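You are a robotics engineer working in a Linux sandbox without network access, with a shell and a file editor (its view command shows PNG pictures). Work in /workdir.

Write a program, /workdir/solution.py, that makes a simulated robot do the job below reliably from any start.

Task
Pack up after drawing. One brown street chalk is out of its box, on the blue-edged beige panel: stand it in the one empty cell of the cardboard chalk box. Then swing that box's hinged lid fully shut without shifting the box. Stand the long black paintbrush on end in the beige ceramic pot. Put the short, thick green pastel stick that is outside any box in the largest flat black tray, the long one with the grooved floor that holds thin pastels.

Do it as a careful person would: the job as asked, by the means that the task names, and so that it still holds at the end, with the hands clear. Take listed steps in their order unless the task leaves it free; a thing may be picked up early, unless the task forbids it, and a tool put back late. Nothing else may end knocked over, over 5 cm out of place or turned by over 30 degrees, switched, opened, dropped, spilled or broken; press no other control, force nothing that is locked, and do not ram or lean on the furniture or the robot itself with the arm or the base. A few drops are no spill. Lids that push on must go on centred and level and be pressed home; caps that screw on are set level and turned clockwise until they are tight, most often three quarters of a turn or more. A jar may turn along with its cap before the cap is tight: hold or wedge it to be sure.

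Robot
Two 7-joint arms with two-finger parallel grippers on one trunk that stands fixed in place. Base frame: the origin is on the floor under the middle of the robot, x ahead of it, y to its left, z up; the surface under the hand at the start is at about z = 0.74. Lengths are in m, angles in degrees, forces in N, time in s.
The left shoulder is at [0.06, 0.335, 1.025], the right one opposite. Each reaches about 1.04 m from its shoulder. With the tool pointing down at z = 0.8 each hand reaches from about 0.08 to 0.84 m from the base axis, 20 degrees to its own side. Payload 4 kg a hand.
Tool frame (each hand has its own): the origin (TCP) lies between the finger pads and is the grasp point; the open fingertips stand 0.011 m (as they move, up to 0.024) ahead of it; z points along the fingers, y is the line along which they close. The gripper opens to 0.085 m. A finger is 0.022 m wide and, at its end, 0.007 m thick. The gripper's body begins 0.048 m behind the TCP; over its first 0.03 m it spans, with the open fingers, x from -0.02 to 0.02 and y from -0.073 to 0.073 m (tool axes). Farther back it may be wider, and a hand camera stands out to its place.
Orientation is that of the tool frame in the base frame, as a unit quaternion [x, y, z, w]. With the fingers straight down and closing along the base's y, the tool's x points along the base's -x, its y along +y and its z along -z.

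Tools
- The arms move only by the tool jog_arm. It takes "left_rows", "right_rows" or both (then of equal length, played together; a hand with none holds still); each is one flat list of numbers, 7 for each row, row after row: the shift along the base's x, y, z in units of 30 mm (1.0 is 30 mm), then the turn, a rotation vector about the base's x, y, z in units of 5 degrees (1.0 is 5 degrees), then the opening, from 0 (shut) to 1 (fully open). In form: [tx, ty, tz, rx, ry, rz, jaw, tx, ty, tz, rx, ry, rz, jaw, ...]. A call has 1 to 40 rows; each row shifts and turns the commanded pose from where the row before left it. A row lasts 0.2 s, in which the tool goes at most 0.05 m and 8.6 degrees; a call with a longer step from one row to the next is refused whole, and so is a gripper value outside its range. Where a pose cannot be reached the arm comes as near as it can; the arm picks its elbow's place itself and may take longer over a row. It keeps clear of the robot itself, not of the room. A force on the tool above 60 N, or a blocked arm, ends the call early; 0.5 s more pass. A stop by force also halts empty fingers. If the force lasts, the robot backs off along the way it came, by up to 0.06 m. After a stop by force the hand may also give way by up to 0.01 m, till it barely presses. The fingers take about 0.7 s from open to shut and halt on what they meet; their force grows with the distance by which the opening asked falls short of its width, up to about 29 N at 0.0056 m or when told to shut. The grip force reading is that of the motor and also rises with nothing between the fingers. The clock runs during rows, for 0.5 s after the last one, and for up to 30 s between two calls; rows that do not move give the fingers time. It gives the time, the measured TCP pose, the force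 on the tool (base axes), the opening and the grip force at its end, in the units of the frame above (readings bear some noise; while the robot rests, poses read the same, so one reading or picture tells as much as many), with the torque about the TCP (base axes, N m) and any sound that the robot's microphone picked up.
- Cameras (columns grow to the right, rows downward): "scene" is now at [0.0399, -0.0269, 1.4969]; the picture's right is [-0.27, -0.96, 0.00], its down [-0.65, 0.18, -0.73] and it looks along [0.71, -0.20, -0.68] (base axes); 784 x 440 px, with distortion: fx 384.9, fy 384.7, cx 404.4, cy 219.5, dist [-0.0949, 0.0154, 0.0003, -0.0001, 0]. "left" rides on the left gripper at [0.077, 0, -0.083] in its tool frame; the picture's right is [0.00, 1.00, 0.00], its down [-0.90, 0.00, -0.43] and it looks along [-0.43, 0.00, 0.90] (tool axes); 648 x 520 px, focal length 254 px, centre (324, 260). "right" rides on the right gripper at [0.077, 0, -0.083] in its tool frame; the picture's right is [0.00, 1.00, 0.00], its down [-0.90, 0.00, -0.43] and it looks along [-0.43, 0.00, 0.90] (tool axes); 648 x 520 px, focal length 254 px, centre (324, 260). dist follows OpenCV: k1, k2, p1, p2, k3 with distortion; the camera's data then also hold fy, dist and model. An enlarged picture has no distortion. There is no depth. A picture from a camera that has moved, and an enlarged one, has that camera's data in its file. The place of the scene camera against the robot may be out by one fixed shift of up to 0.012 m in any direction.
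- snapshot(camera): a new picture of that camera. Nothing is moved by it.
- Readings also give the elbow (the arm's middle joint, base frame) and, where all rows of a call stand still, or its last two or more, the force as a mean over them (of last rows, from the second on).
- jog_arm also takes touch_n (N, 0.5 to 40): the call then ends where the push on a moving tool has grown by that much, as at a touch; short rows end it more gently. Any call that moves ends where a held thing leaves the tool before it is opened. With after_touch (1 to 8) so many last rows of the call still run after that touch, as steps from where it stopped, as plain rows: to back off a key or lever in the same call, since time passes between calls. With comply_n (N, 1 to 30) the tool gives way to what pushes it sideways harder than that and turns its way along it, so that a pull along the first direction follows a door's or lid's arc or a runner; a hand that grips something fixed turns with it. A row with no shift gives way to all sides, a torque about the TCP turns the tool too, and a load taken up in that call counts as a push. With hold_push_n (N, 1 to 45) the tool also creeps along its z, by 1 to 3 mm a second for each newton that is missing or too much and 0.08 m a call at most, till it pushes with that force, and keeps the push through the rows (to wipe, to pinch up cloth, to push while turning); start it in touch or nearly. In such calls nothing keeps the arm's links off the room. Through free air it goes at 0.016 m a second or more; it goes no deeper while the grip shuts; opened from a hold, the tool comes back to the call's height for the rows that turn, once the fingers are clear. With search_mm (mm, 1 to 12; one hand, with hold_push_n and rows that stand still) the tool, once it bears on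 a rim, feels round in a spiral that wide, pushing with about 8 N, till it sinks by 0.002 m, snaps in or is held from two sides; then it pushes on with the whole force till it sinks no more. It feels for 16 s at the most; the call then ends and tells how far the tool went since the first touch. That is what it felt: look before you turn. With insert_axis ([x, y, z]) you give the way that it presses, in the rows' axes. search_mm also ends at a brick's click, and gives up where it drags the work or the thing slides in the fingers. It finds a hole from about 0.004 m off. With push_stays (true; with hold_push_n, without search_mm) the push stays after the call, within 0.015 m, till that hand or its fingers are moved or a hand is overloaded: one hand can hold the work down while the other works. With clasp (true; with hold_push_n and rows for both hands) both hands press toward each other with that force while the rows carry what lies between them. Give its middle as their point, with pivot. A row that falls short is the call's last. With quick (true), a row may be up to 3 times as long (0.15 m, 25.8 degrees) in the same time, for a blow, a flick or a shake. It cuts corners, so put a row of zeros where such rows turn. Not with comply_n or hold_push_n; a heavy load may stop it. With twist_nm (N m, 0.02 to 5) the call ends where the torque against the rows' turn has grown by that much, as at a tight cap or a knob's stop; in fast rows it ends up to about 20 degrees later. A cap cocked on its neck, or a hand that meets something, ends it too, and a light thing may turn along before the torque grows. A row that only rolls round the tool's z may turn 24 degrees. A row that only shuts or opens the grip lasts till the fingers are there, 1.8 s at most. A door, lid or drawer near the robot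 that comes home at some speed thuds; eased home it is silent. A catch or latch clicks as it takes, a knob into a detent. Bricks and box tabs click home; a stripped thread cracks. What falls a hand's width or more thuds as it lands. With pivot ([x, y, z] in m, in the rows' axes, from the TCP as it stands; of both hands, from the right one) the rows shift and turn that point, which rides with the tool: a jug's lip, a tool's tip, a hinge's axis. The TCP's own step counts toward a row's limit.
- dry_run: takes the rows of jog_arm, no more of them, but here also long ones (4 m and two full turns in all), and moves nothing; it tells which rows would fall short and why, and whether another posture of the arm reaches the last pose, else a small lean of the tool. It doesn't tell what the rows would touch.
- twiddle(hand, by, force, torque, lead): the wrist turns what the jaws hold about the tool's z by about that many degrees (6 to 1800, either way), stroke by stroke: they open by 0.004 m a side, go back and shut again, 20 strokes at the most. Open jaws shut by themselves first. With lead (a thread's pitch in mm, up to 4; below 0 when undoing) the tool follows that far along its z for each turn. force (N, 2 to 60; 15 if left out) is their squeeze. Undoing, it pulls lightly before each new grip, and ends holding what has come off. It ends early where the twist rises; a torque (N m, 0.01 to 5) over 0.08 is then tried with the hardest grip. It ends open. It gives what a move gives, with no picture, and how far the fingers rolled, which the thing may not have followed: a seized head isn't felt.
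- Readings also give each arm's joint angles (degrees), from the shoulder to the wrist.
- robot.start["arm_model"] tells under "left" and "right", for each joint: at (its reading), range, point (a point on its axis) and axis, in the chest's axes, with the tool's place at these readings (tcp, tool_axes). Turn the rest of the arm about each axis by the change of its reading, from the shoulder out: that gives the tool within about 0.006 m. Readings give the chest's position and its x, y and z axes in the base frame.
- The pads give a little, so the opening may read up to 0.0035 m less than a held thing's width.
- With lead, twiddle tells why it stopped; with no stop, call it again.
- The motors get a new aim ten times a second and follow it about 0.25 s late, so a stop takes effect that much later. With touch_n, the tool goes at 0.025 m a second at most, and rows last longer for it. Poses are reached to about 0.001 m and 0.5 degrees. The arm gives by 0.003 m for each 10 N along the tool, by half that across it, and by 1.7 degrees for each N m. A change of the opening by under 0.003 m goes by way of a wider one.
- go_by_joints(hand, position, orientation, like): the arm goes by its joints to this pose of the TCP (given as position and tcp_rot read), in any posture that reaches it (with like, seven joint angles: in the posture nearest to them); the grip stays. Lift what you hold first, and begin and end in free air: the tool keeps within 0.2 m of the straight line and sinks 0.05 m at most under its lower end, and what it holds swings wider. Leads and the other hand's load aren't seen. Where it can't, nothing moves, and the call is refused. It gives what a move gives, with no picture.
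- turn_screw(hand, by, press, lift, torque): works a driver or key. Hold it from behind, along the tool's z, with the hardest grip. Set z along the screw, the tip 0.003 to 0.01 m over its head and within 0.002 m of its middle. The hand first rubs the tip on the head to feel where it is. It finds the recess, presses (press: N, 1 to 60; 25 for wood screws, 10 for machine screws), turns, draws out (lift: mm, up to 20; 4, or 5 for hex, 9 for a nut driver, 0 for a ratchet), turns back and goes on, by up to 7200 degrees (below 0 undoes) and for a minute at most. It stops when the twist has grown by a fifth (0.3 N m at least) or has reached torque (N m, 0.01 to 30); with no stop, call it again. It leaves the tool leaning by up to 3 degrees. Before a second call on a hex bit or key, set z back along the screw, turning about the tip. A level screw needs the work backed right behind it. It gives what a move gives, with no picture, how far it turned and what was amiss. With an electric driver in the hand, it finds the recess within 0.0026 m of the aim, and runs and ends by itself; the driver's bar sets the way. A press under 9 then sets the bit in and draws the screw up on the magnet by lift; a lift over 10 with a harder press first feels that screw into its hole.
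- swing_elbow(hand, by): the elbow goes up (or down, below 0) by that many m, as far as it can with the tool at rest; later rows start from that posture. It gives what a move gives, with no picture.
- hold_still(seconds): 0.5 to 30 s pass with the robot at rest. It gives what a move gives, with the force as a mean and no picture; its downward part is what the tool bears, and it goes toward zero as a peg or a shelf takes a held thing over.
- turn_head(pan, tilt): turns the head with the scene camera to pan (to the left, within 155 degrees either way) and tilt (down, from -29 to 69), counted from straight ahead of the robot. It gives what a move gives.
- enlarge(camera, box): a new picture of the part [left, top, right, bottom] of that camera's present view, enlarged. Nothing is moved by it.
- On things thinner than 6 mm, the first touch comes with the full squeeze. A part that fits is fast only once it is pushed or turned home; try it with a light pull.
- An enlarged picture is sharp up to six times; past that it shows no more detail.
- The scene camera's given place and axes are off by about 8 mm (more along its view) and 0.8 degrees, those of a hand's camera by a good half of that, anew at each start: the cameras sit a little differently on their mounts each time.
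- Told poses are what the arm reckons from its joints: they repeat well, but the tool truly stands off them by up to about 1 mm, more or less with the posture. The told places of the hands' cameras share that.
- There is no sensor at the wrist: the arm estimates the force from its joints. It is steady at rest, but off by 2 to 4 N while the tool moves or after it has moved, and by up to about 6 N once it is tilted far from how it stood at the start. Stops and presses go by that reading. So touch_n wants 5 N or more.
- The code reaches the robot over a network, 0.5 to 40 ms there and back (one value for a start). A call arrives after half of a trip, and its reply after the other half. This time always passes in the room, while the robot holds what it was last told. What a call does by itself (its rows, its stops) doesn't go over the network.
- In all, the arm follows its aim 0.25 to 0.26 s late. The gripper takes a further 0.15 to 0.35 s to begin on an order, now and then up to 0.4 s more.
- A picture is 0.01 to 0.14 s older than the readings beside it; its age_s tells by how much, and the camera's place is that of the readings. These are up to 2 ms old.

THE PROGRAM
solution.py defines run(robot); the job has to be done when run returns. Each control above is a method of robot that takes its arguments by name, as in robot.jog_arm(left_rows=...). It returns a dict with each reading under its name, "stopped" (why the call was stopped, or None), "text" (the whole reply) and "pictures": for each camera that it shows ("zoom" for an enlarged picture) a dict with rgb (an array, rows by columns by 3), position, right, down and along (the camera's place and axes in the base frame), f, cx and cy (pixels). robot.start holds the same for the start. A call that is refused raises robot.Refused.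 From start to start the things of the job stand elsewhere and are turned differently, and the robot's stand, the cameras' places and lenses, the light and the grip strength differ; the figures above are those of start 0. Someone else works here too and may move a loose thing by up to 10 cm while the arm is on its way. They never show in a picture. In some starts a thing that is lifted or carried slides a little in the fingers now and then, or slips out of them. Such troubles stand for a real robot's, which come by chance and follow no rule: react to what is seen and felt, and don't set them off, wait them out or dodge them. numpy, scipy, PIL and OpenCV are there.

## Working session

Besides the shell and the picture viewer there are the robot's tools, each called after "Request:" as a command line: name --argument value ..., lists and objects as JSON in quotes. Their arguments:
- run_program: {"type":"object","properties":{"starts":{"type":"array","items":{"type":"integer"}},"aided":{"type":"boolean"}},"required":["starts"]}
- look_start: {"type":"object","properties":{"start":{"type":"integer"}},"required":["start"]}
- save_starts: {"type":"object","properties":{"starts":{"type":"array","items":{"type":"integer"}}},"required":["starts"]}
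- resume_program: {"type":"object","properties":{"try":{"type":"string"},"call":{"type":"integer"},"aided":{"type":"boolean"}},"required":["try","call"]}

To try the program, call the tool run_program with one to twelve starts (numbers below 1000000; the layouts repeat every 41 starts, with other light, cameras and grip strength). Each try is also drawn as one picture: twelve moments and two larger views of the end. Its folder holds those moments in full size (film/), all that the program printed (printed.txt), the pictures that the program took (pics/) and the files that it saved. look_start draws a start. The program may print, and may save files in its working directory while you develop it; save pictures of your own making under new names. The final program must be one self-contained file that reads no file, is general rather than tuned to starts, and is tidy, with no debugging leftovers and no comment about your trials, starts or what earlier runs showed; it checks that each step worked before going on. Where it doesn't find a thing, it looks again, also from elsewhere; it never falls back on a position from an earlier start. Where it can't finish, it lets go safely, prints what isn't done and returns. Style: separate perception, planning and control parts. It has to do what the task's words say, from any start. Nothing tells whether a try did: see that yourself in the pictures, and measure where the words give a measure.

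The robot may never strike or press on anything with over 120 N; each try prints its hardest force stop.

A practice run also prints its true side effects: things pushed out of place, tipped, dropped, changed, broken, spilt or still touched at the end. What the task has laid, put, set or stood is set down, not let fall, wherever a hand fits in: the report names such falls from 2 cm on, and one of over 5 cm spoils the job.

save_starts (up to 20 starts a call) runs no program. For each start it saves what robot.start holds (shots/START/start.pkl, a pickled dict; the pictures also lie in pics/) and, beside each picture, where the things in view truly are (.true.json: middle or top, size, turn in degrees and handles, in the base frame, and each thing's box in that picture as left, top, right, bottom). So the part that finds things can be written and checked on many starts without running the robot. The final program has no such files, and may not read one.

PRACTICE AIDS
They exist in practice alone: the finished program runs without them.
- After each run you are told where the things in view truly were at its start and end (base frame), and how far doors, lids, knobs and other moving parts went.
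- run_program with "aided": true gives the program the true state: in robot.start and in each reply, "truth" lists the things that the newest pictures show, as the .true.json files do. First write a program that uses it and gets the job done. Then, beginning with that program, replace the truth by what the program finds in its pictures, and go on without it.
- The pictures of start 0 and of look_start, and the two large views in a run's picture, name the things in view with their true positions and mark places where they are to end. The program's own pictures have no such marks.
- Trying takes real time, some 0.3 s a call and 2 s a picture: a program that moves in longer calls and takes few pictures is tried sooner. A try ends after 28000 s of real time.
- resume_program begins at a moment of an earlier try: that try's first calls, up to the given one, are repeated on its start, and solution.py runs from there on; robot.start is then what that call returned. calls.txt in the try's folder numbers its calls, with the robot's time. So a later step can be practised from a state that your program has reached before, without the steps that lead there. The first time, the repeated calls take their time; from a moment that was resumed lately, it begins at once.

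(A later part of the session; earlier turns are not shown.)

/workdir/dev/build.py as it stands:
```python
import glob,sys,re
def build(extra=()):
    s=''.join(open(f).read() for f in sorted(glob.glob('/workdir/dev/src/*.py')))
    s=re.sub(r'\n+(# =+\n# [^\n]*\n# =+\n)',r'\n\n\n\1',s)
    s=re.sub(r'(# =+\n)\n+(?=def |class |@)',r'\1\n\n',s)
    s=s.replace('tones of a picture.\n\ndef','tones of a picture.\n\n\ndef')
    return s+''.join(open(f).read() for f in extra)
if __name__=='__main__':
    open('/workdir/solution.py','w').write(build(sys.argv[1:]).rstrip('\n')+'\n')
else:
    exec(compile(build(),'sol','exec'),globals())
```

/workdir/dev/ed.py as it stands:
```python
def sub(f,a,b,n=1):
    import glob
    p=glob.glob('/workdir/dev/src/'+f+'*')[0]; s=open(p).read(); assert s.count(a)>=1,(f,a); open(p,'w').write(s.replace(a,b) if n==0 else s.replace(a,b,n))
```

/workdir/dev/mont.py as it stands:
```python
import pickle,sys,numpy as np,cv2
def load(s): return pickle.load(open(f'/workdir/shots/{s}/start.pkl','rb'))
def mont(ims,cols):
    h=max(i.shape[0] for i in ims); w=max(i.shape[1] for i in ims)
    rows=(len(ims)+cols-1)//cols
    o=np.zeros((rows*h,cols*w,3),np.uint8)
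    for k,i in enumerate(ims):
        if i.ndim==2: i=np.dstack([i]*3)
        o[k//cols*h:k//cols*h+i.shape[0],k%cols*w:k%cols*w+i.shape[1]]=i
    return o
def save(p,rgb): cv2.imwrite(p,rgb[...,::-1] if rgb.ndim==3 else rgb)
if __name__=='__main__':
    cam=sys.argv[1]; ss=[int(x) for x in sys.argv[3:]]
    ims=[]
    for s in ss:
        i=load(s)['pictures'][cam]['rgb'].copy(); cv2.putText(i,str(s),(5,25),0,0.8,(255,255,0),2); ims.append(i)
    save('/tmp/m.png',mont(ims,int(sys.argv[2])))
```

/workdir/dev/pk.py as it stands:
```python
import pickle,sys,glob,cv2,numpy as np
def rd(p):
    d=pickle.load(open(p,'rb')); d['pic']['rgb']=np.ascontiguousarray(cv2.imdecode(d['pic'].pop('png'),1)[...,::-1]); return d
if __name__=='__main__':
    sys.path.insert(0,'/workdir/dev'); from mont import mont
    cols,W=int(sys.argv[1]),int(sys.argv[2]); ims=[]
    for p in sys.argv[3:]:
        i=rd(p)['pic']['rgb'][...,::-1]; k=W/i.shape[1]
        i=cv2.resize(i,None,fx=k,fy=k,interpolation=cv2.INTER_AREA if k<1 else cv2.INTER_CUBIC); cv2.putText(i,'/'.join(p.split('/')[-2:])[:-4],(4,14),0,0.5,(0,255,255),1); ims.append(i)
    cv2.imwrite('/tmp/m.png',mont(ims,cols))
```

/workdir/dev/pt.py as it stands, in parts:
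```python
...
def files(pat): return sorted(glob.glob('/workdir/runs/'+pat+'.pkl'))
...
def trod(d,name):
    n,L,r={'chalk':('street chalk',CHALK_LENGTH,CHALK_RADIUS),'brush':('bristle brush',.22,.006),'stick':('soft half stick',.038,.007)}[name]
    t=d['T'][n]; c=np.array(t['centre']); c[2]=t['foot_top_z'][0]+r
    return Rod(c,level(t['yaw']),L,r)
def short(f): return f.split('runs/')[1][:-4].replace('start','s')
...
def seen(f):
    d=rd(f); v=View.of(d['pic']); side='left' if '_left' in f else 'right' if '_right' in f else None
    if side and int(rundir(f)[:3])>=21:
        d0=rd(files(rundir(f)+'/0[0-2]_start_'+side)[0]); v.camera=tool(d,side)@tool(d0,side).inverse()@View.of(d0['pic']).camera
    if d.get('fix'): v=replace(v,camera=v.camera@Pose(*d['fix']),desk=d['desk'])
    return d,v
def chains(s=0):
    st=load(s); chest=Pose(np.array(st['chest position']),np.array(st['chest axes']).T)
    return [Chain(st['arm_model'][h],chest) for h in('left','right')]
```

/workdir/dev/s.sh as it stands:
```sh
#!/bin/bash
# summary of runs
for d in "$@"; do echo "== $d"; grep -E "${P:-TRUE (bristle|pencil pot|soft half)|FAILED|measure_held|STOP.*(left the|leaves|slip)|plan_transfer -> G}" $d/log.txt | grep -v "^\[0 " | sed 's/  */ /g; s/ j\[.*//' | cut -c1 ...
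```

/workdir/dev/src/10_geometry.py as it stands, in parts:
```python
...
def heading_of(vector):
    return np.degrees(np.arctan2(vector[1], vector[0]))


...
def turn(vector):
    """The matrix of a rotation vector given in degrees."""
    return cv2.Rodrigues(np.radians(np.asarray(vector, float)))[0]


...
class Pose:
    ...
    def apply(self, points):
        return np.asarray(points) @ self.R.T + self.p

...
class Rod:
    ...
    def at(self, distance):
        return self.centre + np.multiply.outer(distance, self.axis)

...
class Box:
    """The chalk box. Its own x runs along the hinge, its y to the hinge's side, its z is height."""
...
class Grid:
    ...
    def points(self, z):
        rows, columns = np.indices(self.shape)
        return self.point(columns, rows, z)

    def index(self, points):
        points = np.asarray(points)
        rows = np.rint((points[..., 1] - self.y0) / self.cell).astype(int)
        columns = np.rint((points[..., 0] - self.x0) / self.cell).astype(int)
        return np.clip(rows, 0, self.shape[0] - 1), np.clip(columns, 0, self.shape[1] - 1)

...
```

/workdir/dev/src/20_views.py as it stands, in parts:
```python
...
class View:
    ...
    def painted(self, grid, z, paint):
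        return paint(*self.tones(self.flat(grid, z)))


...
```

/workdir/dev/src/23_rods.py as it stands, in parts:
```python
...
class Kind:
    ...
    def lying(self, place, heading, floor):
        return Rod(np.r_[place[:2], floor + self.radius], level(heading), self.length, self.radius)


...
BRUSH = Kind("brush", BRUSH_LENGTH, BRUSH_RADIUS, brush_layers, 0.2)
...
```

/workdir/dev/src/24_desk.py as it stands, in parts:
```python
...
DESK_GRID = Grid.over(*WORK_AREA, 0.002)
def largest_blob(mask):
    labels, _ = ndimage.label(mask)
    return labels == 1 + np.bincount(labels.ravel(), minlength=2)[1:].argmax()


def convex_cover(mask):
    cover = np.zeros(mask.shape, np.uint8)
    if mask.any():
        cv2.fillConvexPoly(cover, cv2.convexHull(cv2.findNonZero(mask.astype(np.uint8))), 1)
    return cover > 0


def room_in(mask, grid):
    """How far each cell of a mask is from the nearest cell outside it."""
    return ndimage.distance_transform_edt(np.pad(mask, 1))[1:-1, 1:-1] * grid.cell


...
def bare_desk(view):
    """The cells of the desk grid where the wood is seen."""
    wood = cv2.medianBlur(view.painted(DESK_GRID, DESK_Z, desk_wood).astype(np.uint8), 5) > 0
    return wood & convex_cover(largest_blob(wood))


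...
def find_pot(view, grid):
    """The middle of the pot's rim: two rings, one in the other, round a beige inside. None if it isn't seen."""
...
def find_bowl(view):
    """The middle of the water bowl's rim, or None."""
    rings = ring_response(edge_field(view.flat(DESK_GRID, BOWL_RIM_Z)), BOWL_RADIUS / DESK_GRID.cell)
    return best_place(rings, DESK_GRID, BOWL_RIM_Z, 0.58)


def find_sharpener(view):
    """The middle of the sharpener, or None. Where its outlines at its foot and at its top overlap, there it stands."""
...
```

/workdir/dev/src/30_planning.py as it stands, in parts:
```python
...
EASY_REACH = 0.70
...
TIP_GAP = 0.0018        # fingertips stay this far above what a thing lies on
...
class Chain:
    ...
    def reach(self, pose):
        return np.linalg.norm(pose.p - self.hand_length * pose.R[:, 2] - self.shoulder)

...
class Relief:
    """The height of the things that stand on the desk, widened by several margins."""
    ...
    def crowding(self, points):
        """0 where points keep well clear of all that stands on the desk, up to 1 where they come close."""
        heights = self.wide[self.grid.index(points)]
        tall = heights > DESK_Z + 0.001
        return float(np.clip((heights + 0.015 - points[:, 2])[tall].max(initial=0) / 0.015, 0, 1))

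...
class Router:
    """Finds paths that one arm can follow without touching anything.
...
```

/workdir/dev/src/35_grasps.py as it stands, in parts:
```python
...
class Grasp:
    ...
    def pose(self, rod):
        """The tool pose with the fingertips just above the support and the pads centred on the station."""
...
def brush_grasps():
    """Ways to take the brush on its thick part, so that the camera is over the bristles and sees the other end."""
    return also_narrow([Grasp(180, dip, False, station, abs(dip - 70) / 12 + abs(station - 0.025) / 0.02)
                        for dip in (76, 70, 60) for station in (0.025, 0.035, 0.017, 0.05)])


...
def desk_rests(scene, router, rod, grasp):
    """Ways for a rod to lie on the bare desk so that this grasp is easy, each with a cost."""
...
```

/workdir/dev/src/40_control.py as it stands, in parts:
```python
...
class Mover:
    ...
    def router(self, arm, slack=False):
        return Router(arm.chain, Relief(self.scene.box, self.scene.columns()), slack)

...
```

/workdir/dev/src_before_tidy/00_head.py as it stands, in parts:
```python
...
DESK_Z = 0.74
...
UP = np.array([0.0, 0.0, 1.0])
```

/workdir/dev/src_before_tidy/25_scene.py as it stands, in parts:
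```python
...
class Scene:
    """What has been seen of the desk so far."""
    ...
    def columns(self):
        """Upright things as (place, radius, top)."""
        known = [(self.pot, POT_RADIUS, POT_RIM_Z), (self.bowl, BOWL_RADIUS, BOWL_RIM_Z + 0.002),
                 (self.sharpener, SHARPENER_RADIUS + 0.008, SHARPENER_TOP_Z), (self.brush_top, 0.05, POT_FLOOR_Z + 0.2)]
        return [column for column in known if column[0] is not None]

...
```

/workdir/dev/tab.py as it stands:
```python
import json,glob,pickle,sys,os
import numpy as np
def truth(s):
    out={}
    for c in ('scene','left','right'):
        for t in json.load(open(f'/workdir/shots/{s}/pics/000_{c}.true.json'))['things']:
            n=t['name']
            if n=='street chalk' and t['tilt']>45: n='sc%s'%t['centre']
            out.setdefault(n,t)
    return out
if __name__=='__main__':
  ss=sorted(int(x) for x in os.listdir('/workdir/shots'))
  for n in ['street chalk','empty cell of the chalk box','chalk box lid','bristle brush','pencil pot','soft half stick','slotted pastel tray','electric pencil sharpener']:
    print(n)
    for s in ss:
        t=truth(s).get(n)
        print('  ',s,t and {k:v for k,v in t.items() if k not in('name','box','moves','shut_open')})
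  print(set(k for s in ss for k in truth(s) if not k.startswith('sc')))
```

```bash
cd /workdir/runs; ls 027_start28 | grep survey; grep -E "plan_transfer|END" 027_start28/log.txt | sed -n '3,22p' | cut -c1-220; cd ../dev; cat > t2.py <<'E'
from pt import *
L,R=chains(28)
for f in files('027_start28/*survey_scene')[2:6]:
    d,v=seen(f); sh=d['sh']
    sc=Scene(clutter=~bare_desk(v),box=Box(Pose(np.array([0.6505,0.1275,0])+sh,turn(UP*-135)),0,(1,0)),pot=find_pot(v,DESK_GRID),bowl=find_bowl(v),sharpener=find_sharpener(v))
    rod=BRUSH.lying(np.array([0.6893,-0.1507]),-134.4,DESK_Z); rt=Router(R,Relief(sc.box,sc.columns()))
    rests=desk_rests(sc,rt,rod,min(brush_grasps(),key=lambda g:g.cost))
    print(short(f),sc.pot,sc.bowl,sc.sharpener,len(rests),[(r.centre[:2].round(2).tolist(),round(heading_of(r.axis))) for r,_ in rests[:4]])
    room=room_in(~sc.clutter,DESK_GRID)
    cv2.imwrite('/tmp/r_%s.png'%f.split('/')[-1][:2],np.uint8(np.clip(room/0.06,0,1)*200+55*(~sc.clutter))[::-1])
cv2.imwrite('/tmp/m.png',np.hstack([cv2.imread(p) for p in sorted(glob.glob('/tmp/r_*.png'))])[::2,::2])
E
rm -f /tmp/r_*.png; python3 t2.py
```

```text
04_survey_scene.pkl
26_survey_scene.pkl
28_survey_scene.pkl
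38_survey_scene.pkl
47_survey_scene.pkl
56_survey_scene.pkl
74_survey_scene.pkl
88_survey_scene.pkl
[63 c24 p13]   plan_transfer -> None 
[63 c24 p13]   plan_transfer -> Grasp(282,28,True,0.000) j[  3.  60.  11.  38. -64.  40.  66.] goal[0.8789 0.3013 0.759 ] 
[93 c44 p17]   plan_transfer -> Grasp(0,35.0,True,-0.027) j[ 12.  46. -13.  61.  68.  52. -84.] goal[0.6686 0.1508 0.9264] 
[231 c109 p38]   plan_transfer -> None 
[231 c109 p38]   plan_transfer -> None 
[231 c109 p38]   plan_transfer -> None 
[231 c109 p38]   plan_transfer -> None 
[231 c109 p38]   plan_transfer -> None 
[256 c123 p47]   plan_transfer -> None 
[256 c123 p47]   plan_transfer -> None 
[256 c123 p47]   plan_transfer -> None 
[256 c123 p47]   plan_transfer -> None 
[256 c123 p47]   plan_transfer -> None 
[280 c137 p56]   plan_transfer -> None 
[280 c137 p56]   plan_transfer -> None 
[280 c137 p56]   plan_transfer -> None 
[280 c137 p56]   plan_transfer -> None 
[280 c137 p56]   plan_transfer -> None 
[304 c151 p65]   plan_transfer -> None 
[304 c151 p65]   plan_transfer -> Grasp(180,70,True,0.000) j[ 14.  36.   8.  58. -18.  70.  41.] goal[ 0.5498 -0.0928  0.768 ] 
027_s28/28_survey_scene [ 0.954 -0.27   0.835] [ 0.834 -0.192  0.8  ] [ 0.6363 -0.3304  0.862 ] 0 []
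027_s28/38_survey_scene [ 0.954 -0.268  0.835] [ 0.834 -0.188  0.8  ] [ 0.6365 -0.3283  0.862 ] 0 []
027_s28/47_survey_scene [ 0.954 -0.268  0.835] [ 0.834 -0.188  0.8  ] [ 0.6375 -0.328   0.862 ] 0 []
027_s28/56_survey_scene [ 0.954 -0.268  0.835] [ 0.834 -0.19   0.8  ] [ 0.6358 -0.3279  0.862 ] 10 [([0.55, -0.09], -94), ([0.55, -0.06], -91), ([0.55, -0.03], -88), ([0.52, -0.06], -104)]
```

View /tmp/m.png

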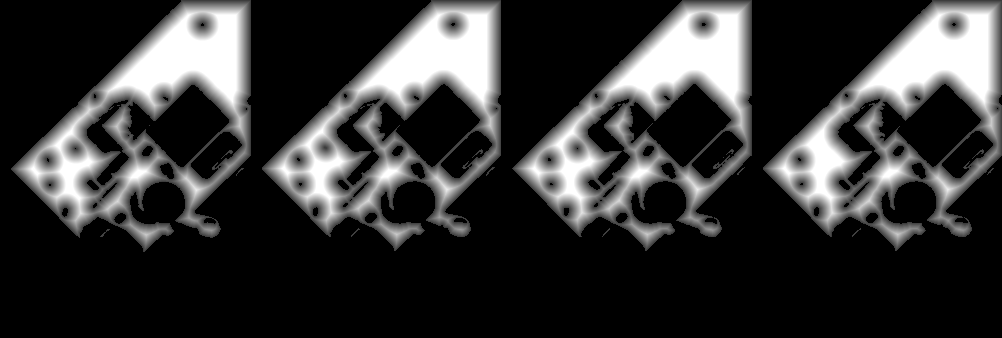

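```bash
cd /workdir/dev; python3 - <<'E'
from ed import sub
sub('24','''    """The cells of the desk grid where the wood is seen."""
    wood = cv2.medianBlur(view.painted(DESK_GRID, DESK_Z, desk_wood).astype(np.uint8), 5) > 0
    return wood & convex_cover(largest_blob(wood))
''','''    """The cells of the desk grid where the wood is seen, or only a stain on it."""
    wood = cv2.medianBlur(view.painted(DESK_GRID, DESK_Z, desk_wood).astype(np.uint8), 5) > 0
    labels, _ = ndimage.label(~wood)
    stain = np.bincount(labels.ravel())[labels] * DESK_GRID.cell ** 2 < 0.015 ** 2
    return (wood | stain) & convex_cover(largest_blob(wood))
''')
sub('35','''    spots = DESK_GRID.points(DESK_Z + rod.radius)[::15, ::15][room[::15, ::15] > 0.05]
''','''    spots = DESK_GRID.points(DESK_Z + rod.radius)[::15, ::15][room[::15, ::15] > 0.035]
''')
sub('35','''            pose = grasp.pose(rest)
            if (room[DESK_GRID.index(rest.at(np.linspace(-0.5, 0.5, 9) * rod.length))].min() > 0.04
                    and router.chain.reach(pose) < EASY_REACH - 0.02 and router.relief.crowding(pose.apply(body)) == 0):
                rests.append((rest, np.linalg.norm(spot - rod.centre) / 0.3))
        if len(rests) > 150:
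            break
    return rests
''','''            pose, gap = grasp.pose(rest), room[DESK_GRID.index(rest.at(stations))].min()
            if gap > 0.018 and router.chain.reach(pose) < EASY_REACH - 0.02 and not crowding(pose.apply(body)):
                rests.append((rest, np.linalg.norm(spot - rod.centre) / 0.3 + max(0.05 - gap, 0) / 0.015))
    return sorted(rests, key=lambda item: item[1])[:150]
''')
sub('35','''    rests = []
    for spot in spots[np.argsort(np.linalg.norm(spots - rod.centre, axis=1))]:
''','''    stations, crowding, rests = np.linspace(-0.5, 0.5, 9) * rod.length, router.relief.crowding, []
    for spot in spots:
''')
E
cat > t3.py <<'E'
from pt import *
ims=[]
for f in files('02[167]_start*/2[89]_survey_scene')+files('02[167]_start*/3[01]_survey_scene'):
    d,v=seen(f); sh=d['sh']; L,R=chains(0)
    wood = cv2.medianBlur(v.painted(DESK_GRID, DESK_Z, desk_wood).astype(np.uint8), 5) > 0
    b=bare_desk(v)
    sc=Scene(clutter=~b,box=Box(Pose(np.array([0.6505,0.1275,0])+sh,turn(UP*-135)),0,(1,0)),pot=find_pot(v,DESK_GRID),bowl=find_bowl(v),sharpener=find_sharpener(v))
    rod=BRUSH.lying(np.array([0.70,-0.15]),-134.4,DESK_Z); rt=Router(R,Relief(sc.box,sc.columns())); t0=time.time()
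    rests=desk_rests(sc,rt,rod,min(brush_grasps(),key=lambda g:g.cost))
    things=[trod(d,'stick').centre,np.array([0.686,-0.233,.747])+sh,np.array([0.791,0.033,.747])+sh,np.array([0.659,-.037,.747])+sh,np.array([0.873,-.046,.747])+sh]
    room=room_in(b,DESK_GRID)
    print(short(f)[:10],len(rests),f'{time.time()-t0:.1f}s',[(r.centre[:2].round(2).tolist(),round(heading_of(r.axis)),round(c,1)) for r,c in rests[:1]],[round(room[DESK_GRID.index(p)]*1000) for p in things])
E
python3 t3.py
```

```text
021_s11/28 64 0.3s [([0.46, -0.12], 148, np.float64(0.8))] [0, 0, 0, 0, 0]
027_s28/28 150 0.4s [([0.52, -0.15], 142, np.float64(0.6))] [0, 0, 0, 0, 0]
```

```bash
cd /workdir/dev; python3 - <<'E'
from ed import sub
sub('30','''TIP_GAP = 0.0018        # fingertips stay this far above what a thing lies on
''','')
sub('35','''        depth = rod.radius - TIP_GAP
''','''        depth = rod.radius - (TIP_GAP if rod.radius > THIN_RADIUS else THIN_TIP_GAP)
''')
sub('35','''@dataclass
class Grasp:''','''TIP_GAP = 0.0018        # the fingertips stay this far above what a rod lies on
THIN_RADIUS = 0.01      # a thinner rod needs all the depth of grip that it can get
THIN_TIP_GAP = 0.0001


@dataclass
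class Grasp:''')
sub('35','.min() > target.foot_z + 0.001:','.min() > target.foot_z:')
E
sed -i "s/^for f in files(.*/for f in [files(rundir(g)+'\/*survey_scene')[2] for g in files('02[167]_start*\/04_survey_scene')]:/" t3.py; python3 t3.py | sed 's/np.float64//'; python3 plantest.py 0 bs 0 24 28 7 12
```

```text
021_s10/25 118 0.4s [([0.55, -0.15], 170, (0.8))] [0, 0, 0, 0, 0]
021_s11/28 64 0.3s [([0.46, -0.12], 148, (0.8))] [0, 0, 0, 0, 0]
021_s13/26 100 0.4s [([0.49, -0.09], -91, (0.7))] [0, 0, 0, 0, 0]
021_s14/27 109 0.3s [([0.55, -0.18], 137, (0.5))] [0, 0, 0, 0, 0]
021_s7/26_ 150 0.4s [([0.49, -0.03], -100, (0.8))] [0, 0, 0, 0, 0]
021_s9/26_ 144 0.3s [([0.55, -0.12], 143, (0.5))] [0, 0, 0, 0, 0]
026_s16/26 112 0.3s [([0.46, -0.12], 148, (0.8))] [0, 0, 0, 0, 0]
026_s17/27 96 0.3s [([0.52, -0.03], -87, (0.7))] [0, 0, 0, 0, 0]
026_s18/25 78 0.3s [([0.46, 0.0], -170, (1.1))] [0, 0, 0, 0, 0]
026_s19/26 88 0.3s [([0.55, -0.15], 170, (0.5))] [0, 0, 0, 0, 0]
026_s20/26 109 0.3s [([0.52, 0.0], -159, (0.8))] [0, 0, 0, 0, 0]
026_s21/26 15 0.3s [([0.7, -0.12], -162, (2.1))] [0, 0, 0, 0, 0]
026_s22/26 102 0.3s [([0.46, -0.12], 148, (0.8))] [0, 0, 0, 0, 0]
026_s23/25 83 0.4s [([0.49, -0.09], -91, (0.7))] [0, 0, 0, 0, 0]
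027_s0/25_ 101 0.4s [([0.46, -0.03], -173, (0.9))] [0, 0, 0, 0, 0]
027_s24/12 150 0.3s [([0.55, -0.15], 170, (0.5))] [0, 0, 0, 0, 0]
027_s25/26 149 0.3s [([0.52, -0.03], -87, (0.7))] [0, 0, 0, 0, 0]
027_s26/25 97 0.4s [([0.52, -0.12], -95, (1.0))] [0, 0, 0, 0, 0]
027_s27/26 135 0.3s [([0.49, -0.03], -85, (0.8))] [0, 0, 0, 0, 0]
027_s28/28 150 0.3s [([0.52, -0.15], 142, (0.6))] [0, 0, 0, 0, 0]
027_s29/26 145 0.3s [([0.55, -0.15], 170, (0.5))] [0, 0, 0, 0, 0]
027_s4/25_ 107 0.3s [([0.55, -0.15], 170, (0.5))] [0, 0, 0, 0, 0]
027_s5/26_ 132 0.3s [([0.55, -0.12], 143, (0.5))] [0, 0, 0, 0, 0]
027_s6/26_ 143 0.3s [([0.49, -0.03], -100, (0.8))] [0, 0, 0, 0, 0]
0 brush relay(0,80,0,0.060,0.026) h170 d80 r0.526  [ 0.55 -0.15] then (180,70,0,0.025,0.026) h8 d28 r0.635  2s | stick (180,70,1,0.000,0.026) h-0 d70 r0.664  9s
24 brush (180,70,0,0.025,0.026) h13 d28 r0.665  1s | stick (0,70,1,0.000,0.026) h30 d70 r0.686  4s
28 brush (180,76,0,0.025,0.026) h4 d22 r0.616  1s | stick (180,60,1,0.000,0.026) h-15 d60 r0.653  2s
7 brush (180,76,0,0.017,0.026) h6 d22 r0.646  0s | stick (0,70,0,0.000,0.026) h-15 d70 r0.661  2s
12 brush relay(0,70,1,-0.045,0.026) h150 d70 r0.590  [ 0.49 -0.09] then (180,70,0,0.025,0.026) h5 d28 r0.645  6s | stick (0,70,1,0.000,0.026) h30 d70 r0.685  1s
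```

```bash
cd /workdir/dev; python3 build.py spy.py; python3 -c "import ast;ast.parse(open('/workdir/solution.py').read())"
```

```text
(no output)
```

Request:
run_program --starts '[24,0,28,42,53,62,49,56]' --aided true

```text
start 24: the program ran to its end; ended at 313 s after 166 calls; force stops 0; side effects: none; picture: runs/029_start24/film.png
truly, at the start (base frame, m): street chalk middle [0.969, 0.212, 0.761], turned -135.0 degrees; empty cell of the chalk box top [0.641, 0.178, 0.743], turned -135.0 degrees; chalk box lid middle [0.7, 0.078, 0.875], turned to 101.0 degrees (shut 0.0, open 112.0); bristle brush middle [0.543, -0.097, 0.746], turned 136.0 degrees; pencil pot middle [0.964, -0.131, 0.788], turned -40.0 degrees; soft half stick middle [0.508, 0.117, 0.747], turned 28.0 degrees; electric pencil sharpener middle [0.601, -0.297, 0.801], turned -135.0 degrees; shavings tray middle [0.592, -0.288, 0.765], turned -135.0 degrees; soft half stick middle [0.686, -0.233, 0.747], turned -135.0 degrees; sanding paddle middle [0.659, -0.037, 0.743], turned -132.0 degrees; street chalk middle [0.639, 0.056, 0.778], turned -149.0 degrees; street chalk middle [0.619, 0.076, 0.778], turned -149.0 degrees; street chalk middle [0.599, 0.096, 0.778], turned -149.0 degrees
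truly, at the end (base frame, m): street chalk middle [0.641, 0.178, 0.778], turned -81.0 degrees; chalk box lid middle [0.649, 0.129, 0.816], turned to -0.0 degrees (shut 0.0, open 112.0); bristle brush middle [0.994, -0.124, 0.853], turned 13.0 degrees; pencil pot middle [0.964, -0.131, 0.788], turned -40.0 degrees; soft half stick middle [0.823, -0.429, 0.759], turned 30.0 degrees; slotted pastel tray top [0.938, -0.541, 0.752], turned -135.0 degrees
truly, parts that move: chalk box lid turns from 0 (shut) to 112 (open) degrees: 101 at the start, -0 to 101.1 on the way, -0 at the end; fixative spray trigger turns from 0 (shut) to 20 (open) degrees: -0 at the start, -0 to -0 on the way, -0 at the end
robot time 311.5 calls 166 pictures 55

start 0: the program ran to its end; ended at 370 s after 180 calls; force stops 0; side effects: none; picture: runs/029_start0/film.png
truly, at the start (base frame, m): street chalk middle [0.969, 0.212, 0.761], turned -135.0 degrees; empty cell of the chalk box top [0.641, 0.178, 0.743], turned -135.0 degrees; chalk box lid middle [0.7, 0.078, 0.875], turned to 101.0 degrees (shut 0.0, open 112.0); bristle brush middle [0.677, -0.121, 0.746], turned -127.0 degrees; pencil pot middle [0.945, -0.206, 0.788], turned 56.0 degrees; soft half stick middle [0.479, -0.095, 0.747], turned -171.0 degrees; slotted pastel tray top [0.938, -0.541, 0.752], turned -135.0 degrees; electric pencil sharpener middle [0.601, -0.297, 0.801], turned -135.0 degrees; shavings tray middle [0.592, -0.288, 0.765], turned -135.0 degrees; street chalk middle [0.579, 0.116, 0.778], turned -149.0 degrees; street chalk middle [0.6, 0.136, 0.778], turned -149.0 degrees; street chalk middle [0.599, 0.096, 0.778], turned -149.0 degrees; street chalk middle [0.621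, 0.157, 0.778], turned -149.0 degrees; street chalk middle [0.62, 0.116, 0.778], turned -149.0 degrees; street chalk middle [0.641, 0.137, 0.778], turned -149.0 degrees
truly, at the end (base frame, m): street chalk middle [0.641, 0.179, 0.778], turned -88.0 degrees; chalk box lid middle [0.649, 0.129, 0.816], turned to -0.0 degrees (shut 0.0, open 112.0); bristle brush middle [0.975, -0.203, 0.853], turned 8.0 degrees; pencil pot middle [0.945, -0.207, 0.788], turned 57.0 degrees; soft half stick middle [0.822, -0.428, 0.759], turned -180.0 degrees; slotted pastel tray top [0.938, -0.541, 0.752], turned -136.0 degrees
truly, parts that move: chalk box lid turns from 0 (shut) to 112 (open) degrees: 101 at the start, -0 to 101.1 on the way, -0 at the end; fixative spray trigger turns from 0 (shut) to 20 (open) degrees: -0 at the start, -0 to -0 on the way, -0 at the end
robot time 368.4 calls 180 pictures 59

start 28: the program ran to its end; ended at 378 s after 188 calls; force stops 0; side effects: none; picture: runs/029_start28/film.png
truly, at the start (base frame, m): street chalk middle [1.004, 0.177, 0.761], turned -135.0 degrees; empty cell of the chalk box top [0.677, 0.143, 0.743], turned -135.0 degrees; chalk box lid middle [0.735, 0.043, 0.875], turned to 101.0 degrees (shut 0.0, open 112.0); bristle brush middle [0.689, -0.153, 0.746], turned -136.0 degrees; pencil pot middle [0.952, -0.266, 0.788], turned -105.0 degrees; soft half stick middle [0.612, -0.138, 0.747], turned 134.0 degrees; slotted pastel tray top [0.974, -0.576, 0.752], turned -135.0 degrees; electric pencil sharpener middle [0.636, -0.332, 0.801], turned -135.0 degrees; shavings tray middle [0.627, -0.323, 0.765], turned -135.0 degrees; street chalk middle [0.614, 0.08, 0.778], turned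 -149.0 degrees; street chalk middle [0.635, 0.101, 0.778], turned -149.0 degrees; soft half stick middle [0.721, -0.269, 0.747], turned -135.0 degrees; street chalk middle [0.656, 0.122, 0.778], turned -149.0 degrees; street chalk middle [0.634, 0.06, 0.778], turned -149.0 degrees; street chalk middle [0.655, 0.081, 0.778], turned -149.0 degrees
truly, at the end (base frame, m): street chalk middle [0.677, 0.144, 0.778], turned -82.0 degrees; empty cell of the chalk box top [0.676, 0.143, 0.743], turned -135.0 degrees; chalk box lid middle [0.684, 0.094, 0.816], turned to -0.0 degrees (shut 0.0, open 112.0); bristle brush middle [0.982, -0.263, 0.853], turned 4.0 degrees; pencil pot middle [0.952, -0.266, 0.788], turned -105.0 degrees; soft half stick middle [0.858, -0.462, 0.759], turned 166.0 degrees; slotted pastel tray top [0.974, -0.576, 0.752], turned -135.0 degrees
truly, parts that move: chalk box lid turns from 0 (shut) to 112 (open) degrees: 101 at the start, -0 to 101 on the way, -0 at the end; fixative spray trigger turns from 0 (shut) to 20 (open) degrees: -0 at the start, -0 to -0 on the way, -0 at the end
robot time 376.4 calls 188 pictures 60

start 42: the program ran to its end; ended at 354 s after 179 calls; force stops 0; side effects: none; picture: runs/029_start42/film.png
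truly, at the start (base frame, m): street chalk middle [0.969, 0.212, 0.761], turned -135.0 degrees; empty cell of the chalk box top [0.641, 0.178, 0.743], turned -135.0 degrees; chalk box lid middle [0.7, 0.078, 0.875], turned to 101.0 degrees (shut 0.0, open 112.0); bristle brush middle [0.679, -0.099, 0.746], turned -132.0 degrees; pencil pot middle [0.986, -0.129, 0.788], turned -78.0 degrees; soft half stick middle [0.559, 0.181, 0.747], turned 80.0 degrees; slotted pastel tray top [0.938, -0.541, 0.752], turned -135.0 degrees; street chalk middle [0.579, 0.116, 0.778], turned -149.0 degrees; street chalk middle [0.6, 0.137, 0.778], turned -149.0 degrees
truly, at the end (base frame, m): street chalk middle [0.641, 0.179, 0.778], turned -77.0 degrees; chalk box lid middle [0.649, 0.129, 0.816], turned to -0.0 degrees (shut 0.0, open 112.0); bristle brush middle [1.014, -0.122, 0.853], turned 13.0 degrees; pencil pot middle [0.986, -0.128, 0.788], turned -78.0 degrees; soft half stick middle [0.825, -0.429, 0.759], turned 83.0 degrees; slotted pastel tray top [0.938, -0.541, 0.752], turned -135.0 degrees
truly, parts that move: chalk box lid turns from 0 (shut) to 112 (open) degrees: 101 at the start, -0 to 101.1 on the way, -0 at the end; fixative spray trigger turns from 0 (shut) to 20 (open) degrees: -0 at the start, -0 to -0 on the way, -0 at the end
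robot time 352.3 calls 179 pictures 58

start 53: the program ran to its end; ended at 351 s after 178 calls; force stops 0; side effects: none; picture: runs/029_start53/film.png
truly, at the start (base frame, m): street chalk middle [0.969, 0.212, 0.761], turned -135.0 degrees; chalk box lid middle [0.7, 0.078, 0.875], turned to 101.0 degrees (shut 0.0, open 112.0); bristle brush middle [0.702, -0.095, 0.746], turned 38.0 degrees; pencil pot middle [0.965, -0.262, 0.788], turned -116.0 degrees; soft half stick middle [0.518, 0.013, 0.747], turned 130.0 degrees; slotted pastel tray top [0.938, -0.541, 0.752], turned -135.0 degrees; electric pencil sharpener middle [0.601, -0.297, 0.801], turned -135.0 degrees; shavings tray middle [0.592, -0.288, 0.765], turned -135.0 degrees; street chalk middle [0.579, 0.116, 0.778], turned -149.0 degrees; street chalk middle [0.6, 0.137, 0.778], turned -149.0 degrees; street chalk middle [0.599, 0.096, 0.778], turned -149.0 degrees; street chalk middle [0.62, 0.117, 0.778], turned -149.0 degrees; street chalk middle [0.621, 0.157, 0.778], turned -149.0 degrees; street chalk middle [0.619, 0.076, 0.778], turned -149.0 degrees; soft half stick middle [0.686, -0.233, 0.747], turned -135.0 degrees; street chalk middle [0.641, 0.137, 0.778], turned -149.0 degrees
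truly, at the end (base frame, m): street chalk middle [0.641, 0.18, 0.778], turned -84.0 degrees; chalk box lid middle [0.649, 0.129, 0.816], turned to -0.0 degrees (shut 0.0, open 112.0); bristle brush middle [0.994, -0.262, 0.853], turned 4.0 degrees; pencil pot middle [0.965, -0.262, 0.788], turned -116.0 degrees; soft half stick middle [0.823, -0.429, 0.759], turned 31.0 degrees; slotted pastel tray top [0.938, -0.541, 0.752], turned -135.0 degrees
truly, parts that move: chalk box lid turns from 0 (shut) to 112 (open) degrees: 101 at the start, -0 to 101.1 on the way, -0 at the end; fixative spray trigger turns from 0 (shut) to 20 (open) degrees: -0 at the start, -0 to -0 on the way, -0 at the end
robot time 349.4 calls 178 pictures 59

start 62: the program ran to its end; ended at 325 s after 170 calls; force stops 0; side effects: none; picture: runs/029_start62/film.png
truly, at the start (base frame, m): street chalk middle [0.969, 0.212, 0.761], turned -135.0 degrees; empty cell of the chalk box top [0.641, 0.178, 0.743], turned -135.0 degrees; chalk box lid middle [0.7, 0.078, 0.875], turned to 101.0 degrees (shut 0.0, open 112.0); bristle brush middle [0.491, -0.089, 0.746], turned 114.0 degrees; pencil pot middle [0.972, -0.206, 0.788], turned -8.0 degrees; soft half stick middle [0.503, 0.066, 0.747], turned -10.0 degrees; slotted pastel tray top [0.938, -0.541, 0.752], turned -135.0 degrees; street chalk middle [0.579, 0.116, 0.778], turned -149.0 degrees; street chalk middle [0.6, 0.136, 0.778], turned -149.0 degrees; street chalk middle [0.599, 0.096, 0.778], turned -149.0 degrees; street chalk middle [0.621, 0.157, 0.778], turned -149.0 degrees; street chalk middle [0.62, 0.116, 0.778], turned -149.0 degrees; electric pencil sharpener middle [0.601,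 -0.297, 0.801], turned -135.0 degrees; street chalk middle [0.641, 0.137, 0.778], turned -149.0 degrees; street chalk middle [0.619, 0.076, 0.778], turned -149.0 degrees; street chalk middle [0.64, 0.097, 0.779], turned -149.0 degrees
truly, at the end (base frame, m): street chalk middle [0.643, 0.179, 0.778], turned -71.0 degrees; chalk box lid middle [0.649, 0.129, 0.816], turned to -0.0 degrees (shut 0.0, open 112.0); bristle brush middle [1.002, -0.2, 0.853], turned 6.0 degrees; pencil pot middle [0.972, -0.206, 0.788], turned -9.0 degrees; soft half stick middle [0.822, -0.429, 0.759], turned -15.0 degrees; slotted pastel tray top [0.938, -0.541, 0.752], turned -136.0 degrees
truly, parts that move: chalk box lid turns from 0 (shut) to 112 (open) degrees: 101 at the start, -0 to 101.1 on the way, -0 at the end; fixative spray trigger turns from 0 (shut) to 20 (open) degrees: -0 at the start, -0 to -0 on the way, -0 at the end
robot time 323.7 calls 170 pictures 60

start 49: the program ran to its end; ended at 428 s after 209 calls; force stops 0; side effects: none; picture: runs/029_start49/film.png
truly, at the start (base frame, m): street chalk middle [0.969, 0.212, 0.761], turned -135.0 degrees; empty cell of the chalk box top [0.641, 0.178, 0.743], turned -135.0 degrees; chalk box lid middle [0.7, 0.078, 0.875], turned to 101.0 degrees (shut 0.0, open 112.0); bristle brush middle [0.679, -0.099, 0.746], turned -132.0 degrees; pencil pot middle [0.96, -0.222, 0.788], turned 17.0 degrees; soft half stick middle [0.532, 0.026, 0.747], turned -136.0 degrees; street chalk middle [0.6, 0.137, 0.778], turned -149.0 degrees; street chalk middle [0.579, 0.116, 0.778], turned -149.0 degrees; street chalk middle [0.621, 0.157, 0.778], turned -149.0 degrees; street chalk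 middle [0.662, 0.199, 0.778], turned -149.0 degrees; street chalk middle [0.62, 0.117, 0.778], turned -149.0 degrees; street chalk middle [0.599, 0.096, 0.778], turned -149.0 degrees; street chalk middle [0.641, 0.137, 0.778], turned -149.0 degrees; street chalk middle [0.661, 0.158, 0.778], turned -149.0 degrees; electric pencil sharpener middle [0.601, -0.297, 0.801], turned -135.0 degrees; street chalk middle [0.682, 0.179, 0.778], turned -149.0 degrees
truly, at the end (base frame, m): street chalk middle [0.64, 0.179, 0.778], turned -79.0 degrees; chalk box lid middle [0.649, 0.129, 0.816], turned to -0.0 degrees (shut 0.0, open 112.0); bristle brush middle [0.989, -0.217, 0.853], turned 10.0 degrees; pencil pot middle [0.96, -0.222, 0.788], turned 17.0 degrees; soft half stick middle [0.824, -0.426, 0.759], turned -149.0 degrees; slotted pastel tray top [0.938, -0.541, 0.752], turned -135.0 degrees
truly, parts that move: chalk box lid turns from 0 (shut) to 112 (open) degrees: 101 at the start, -0 to 101 on the way, -0 at the end; fixative spray trigger turns from 0 (shut) to 20 (open) degrees: -0 at the start, -0 to -0 on the way, -0 at the end
stand the brush in the pot: the brush is no longer where it was seen
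robot time 426.9 calls 209 pictures 71

start 56: the program ran to its end; ended at 355 s after 180 calls; force stops 0; side effects: none; picture: runs/029_start56/film.png
truly, at the start (base frame, m): street chalk middle [0.969, 0.212, 0.761], turned -135.0 degrees; empty cell of the chalk box top [0.641, 0.178, 0.743], turned -135.0 degrees; chalk box lid middle [0.7, 0.078, 0.875], turned to 101.0 degrees (shut 0.0, open 112.0); bristle brush middle [0.682, -0.125, 0.746], turned 41.0 degrees; pencil pot middle [0.952, -0.235, 0.788], turned 111.0 degrees; soft half stick middle [0.397, 0.079, 0.747], turned -108.0 degrees; slotted pastel tray top [0.938, -0.541, 0.752], turned -135.0 degrees; electric pencil sharpener middle [0.601, -0.297, 0.801], turned -135.0 degrees; shavings tray middle [0.592, -0.288, 0.765], turned -135.0 degrees; soft half stick middle [0.686, -0.233, 0.747], turned -135.0 degrees; street chalk middle [0.579, 0.116, 0.778], turned -149.0 degrees; street chalk middle [0.6, 0.137, 0.778], turned -149.0 degrees; sanding paddle middle [0.659, -0.037, 0.743], turned -132.0 degrees; street chalk middle [0.599, 0.096, 0.778], turned -149.0 degrees; street chalk middle [0.621, 0.157, 0.778], turned -149.0 degrees; street chalk middle [0.62, 0.117, 0.778], turned -149.0 degrees
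truly, at the end (base frame, m): street chalk middle [0.641, 0.178, 0.778], turned -88.0 degrees; chalk box lid middle [0.649, 0.129, 0.816], turned to -0.0 degrees (shut 0.0, open 112.0); bristle brush middle [0.98, -0.23, 0.839], turned 8.0 degrees; pencil pot middle [0.952, -0.235, 0.788], turned 111.0 degrees; soft half stick middle [0.822, -0.428, 0.759], turned 104.0 degrees; slotted pastel tray top [0.938, -0.541, 0.752], turned -135.0 degrees
truly, parts that move: chalk box lid turns from 0 (shut) to 112 (open) degrees: 101 at the start, -0 to 101.1 on the way, -0 at the end; fixative spray trigger turns from 0 (shut) to 20 (open) degrees: -0 at the start, -0 to -0 on the way, -0 at the end
robot time 354.0 calls 180 pictures 60
```

```bash
cd /workdir/dev; ls src; wc -l src/*; cat build.py; ls /workdir/runs | tail -20
```

```text
00_head.py
10_geometry.py
20_views.py
21_outlines.py
22_box.py
23_rods.py
24_desk.py
25_scene.py
30_planning.py
35_grasps.py
40_control.py
45_eyes.py
50_task.py
    46 src/00_head.py
   210 src/10_geometry.py
   114 src/20_views.py
   176 src/21_outlines.py
   117 src/22_box.py
   160 src/23_rods.py
   127 src/24_desk.py
    29 src/25_scene.py
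   270 src/30_planning.py
   239 src/35_grasps.py
   258 src/40_control.py
   182 src/45_eyes.py
   271 src/50_task.py
  2199 total
import glob,sys,re
def build(extra=()):
    s=''.join(open(f).read() for f in sorted(glob.glob('/workdir/dev/src/*.py')))
    s=re.sub(r'\n+(# =+\n# [^\n]*\n# =+\n)',r'\n\n\n\1',s)
    s=re.sub(r'(# =+\n)\n+(?=def |class |@)',r'\1\n\n',s)
    s=s.replace('tones of a picture.\n\ndef','tones of a picture.\n\n\ndef')
    return s+''.join(open(f).read() for f in extra)
if __name__=='__main__':
    open('/workdir/solution.py','w').write(build(sys.argv[1:]).rstrip('\n')+'\n')
else:
    exec(compile(build(),'sol','exec'),globals())
026_start23
027_start0
027_start24
027_start25
027_start26
027_start27
027_start28
027_start29
027_start4
027_start5
027_start6
028_start24
029_start0
029_start24
029_start28
029_start42
029_start49
029_start53
029_start56
029_start62
```

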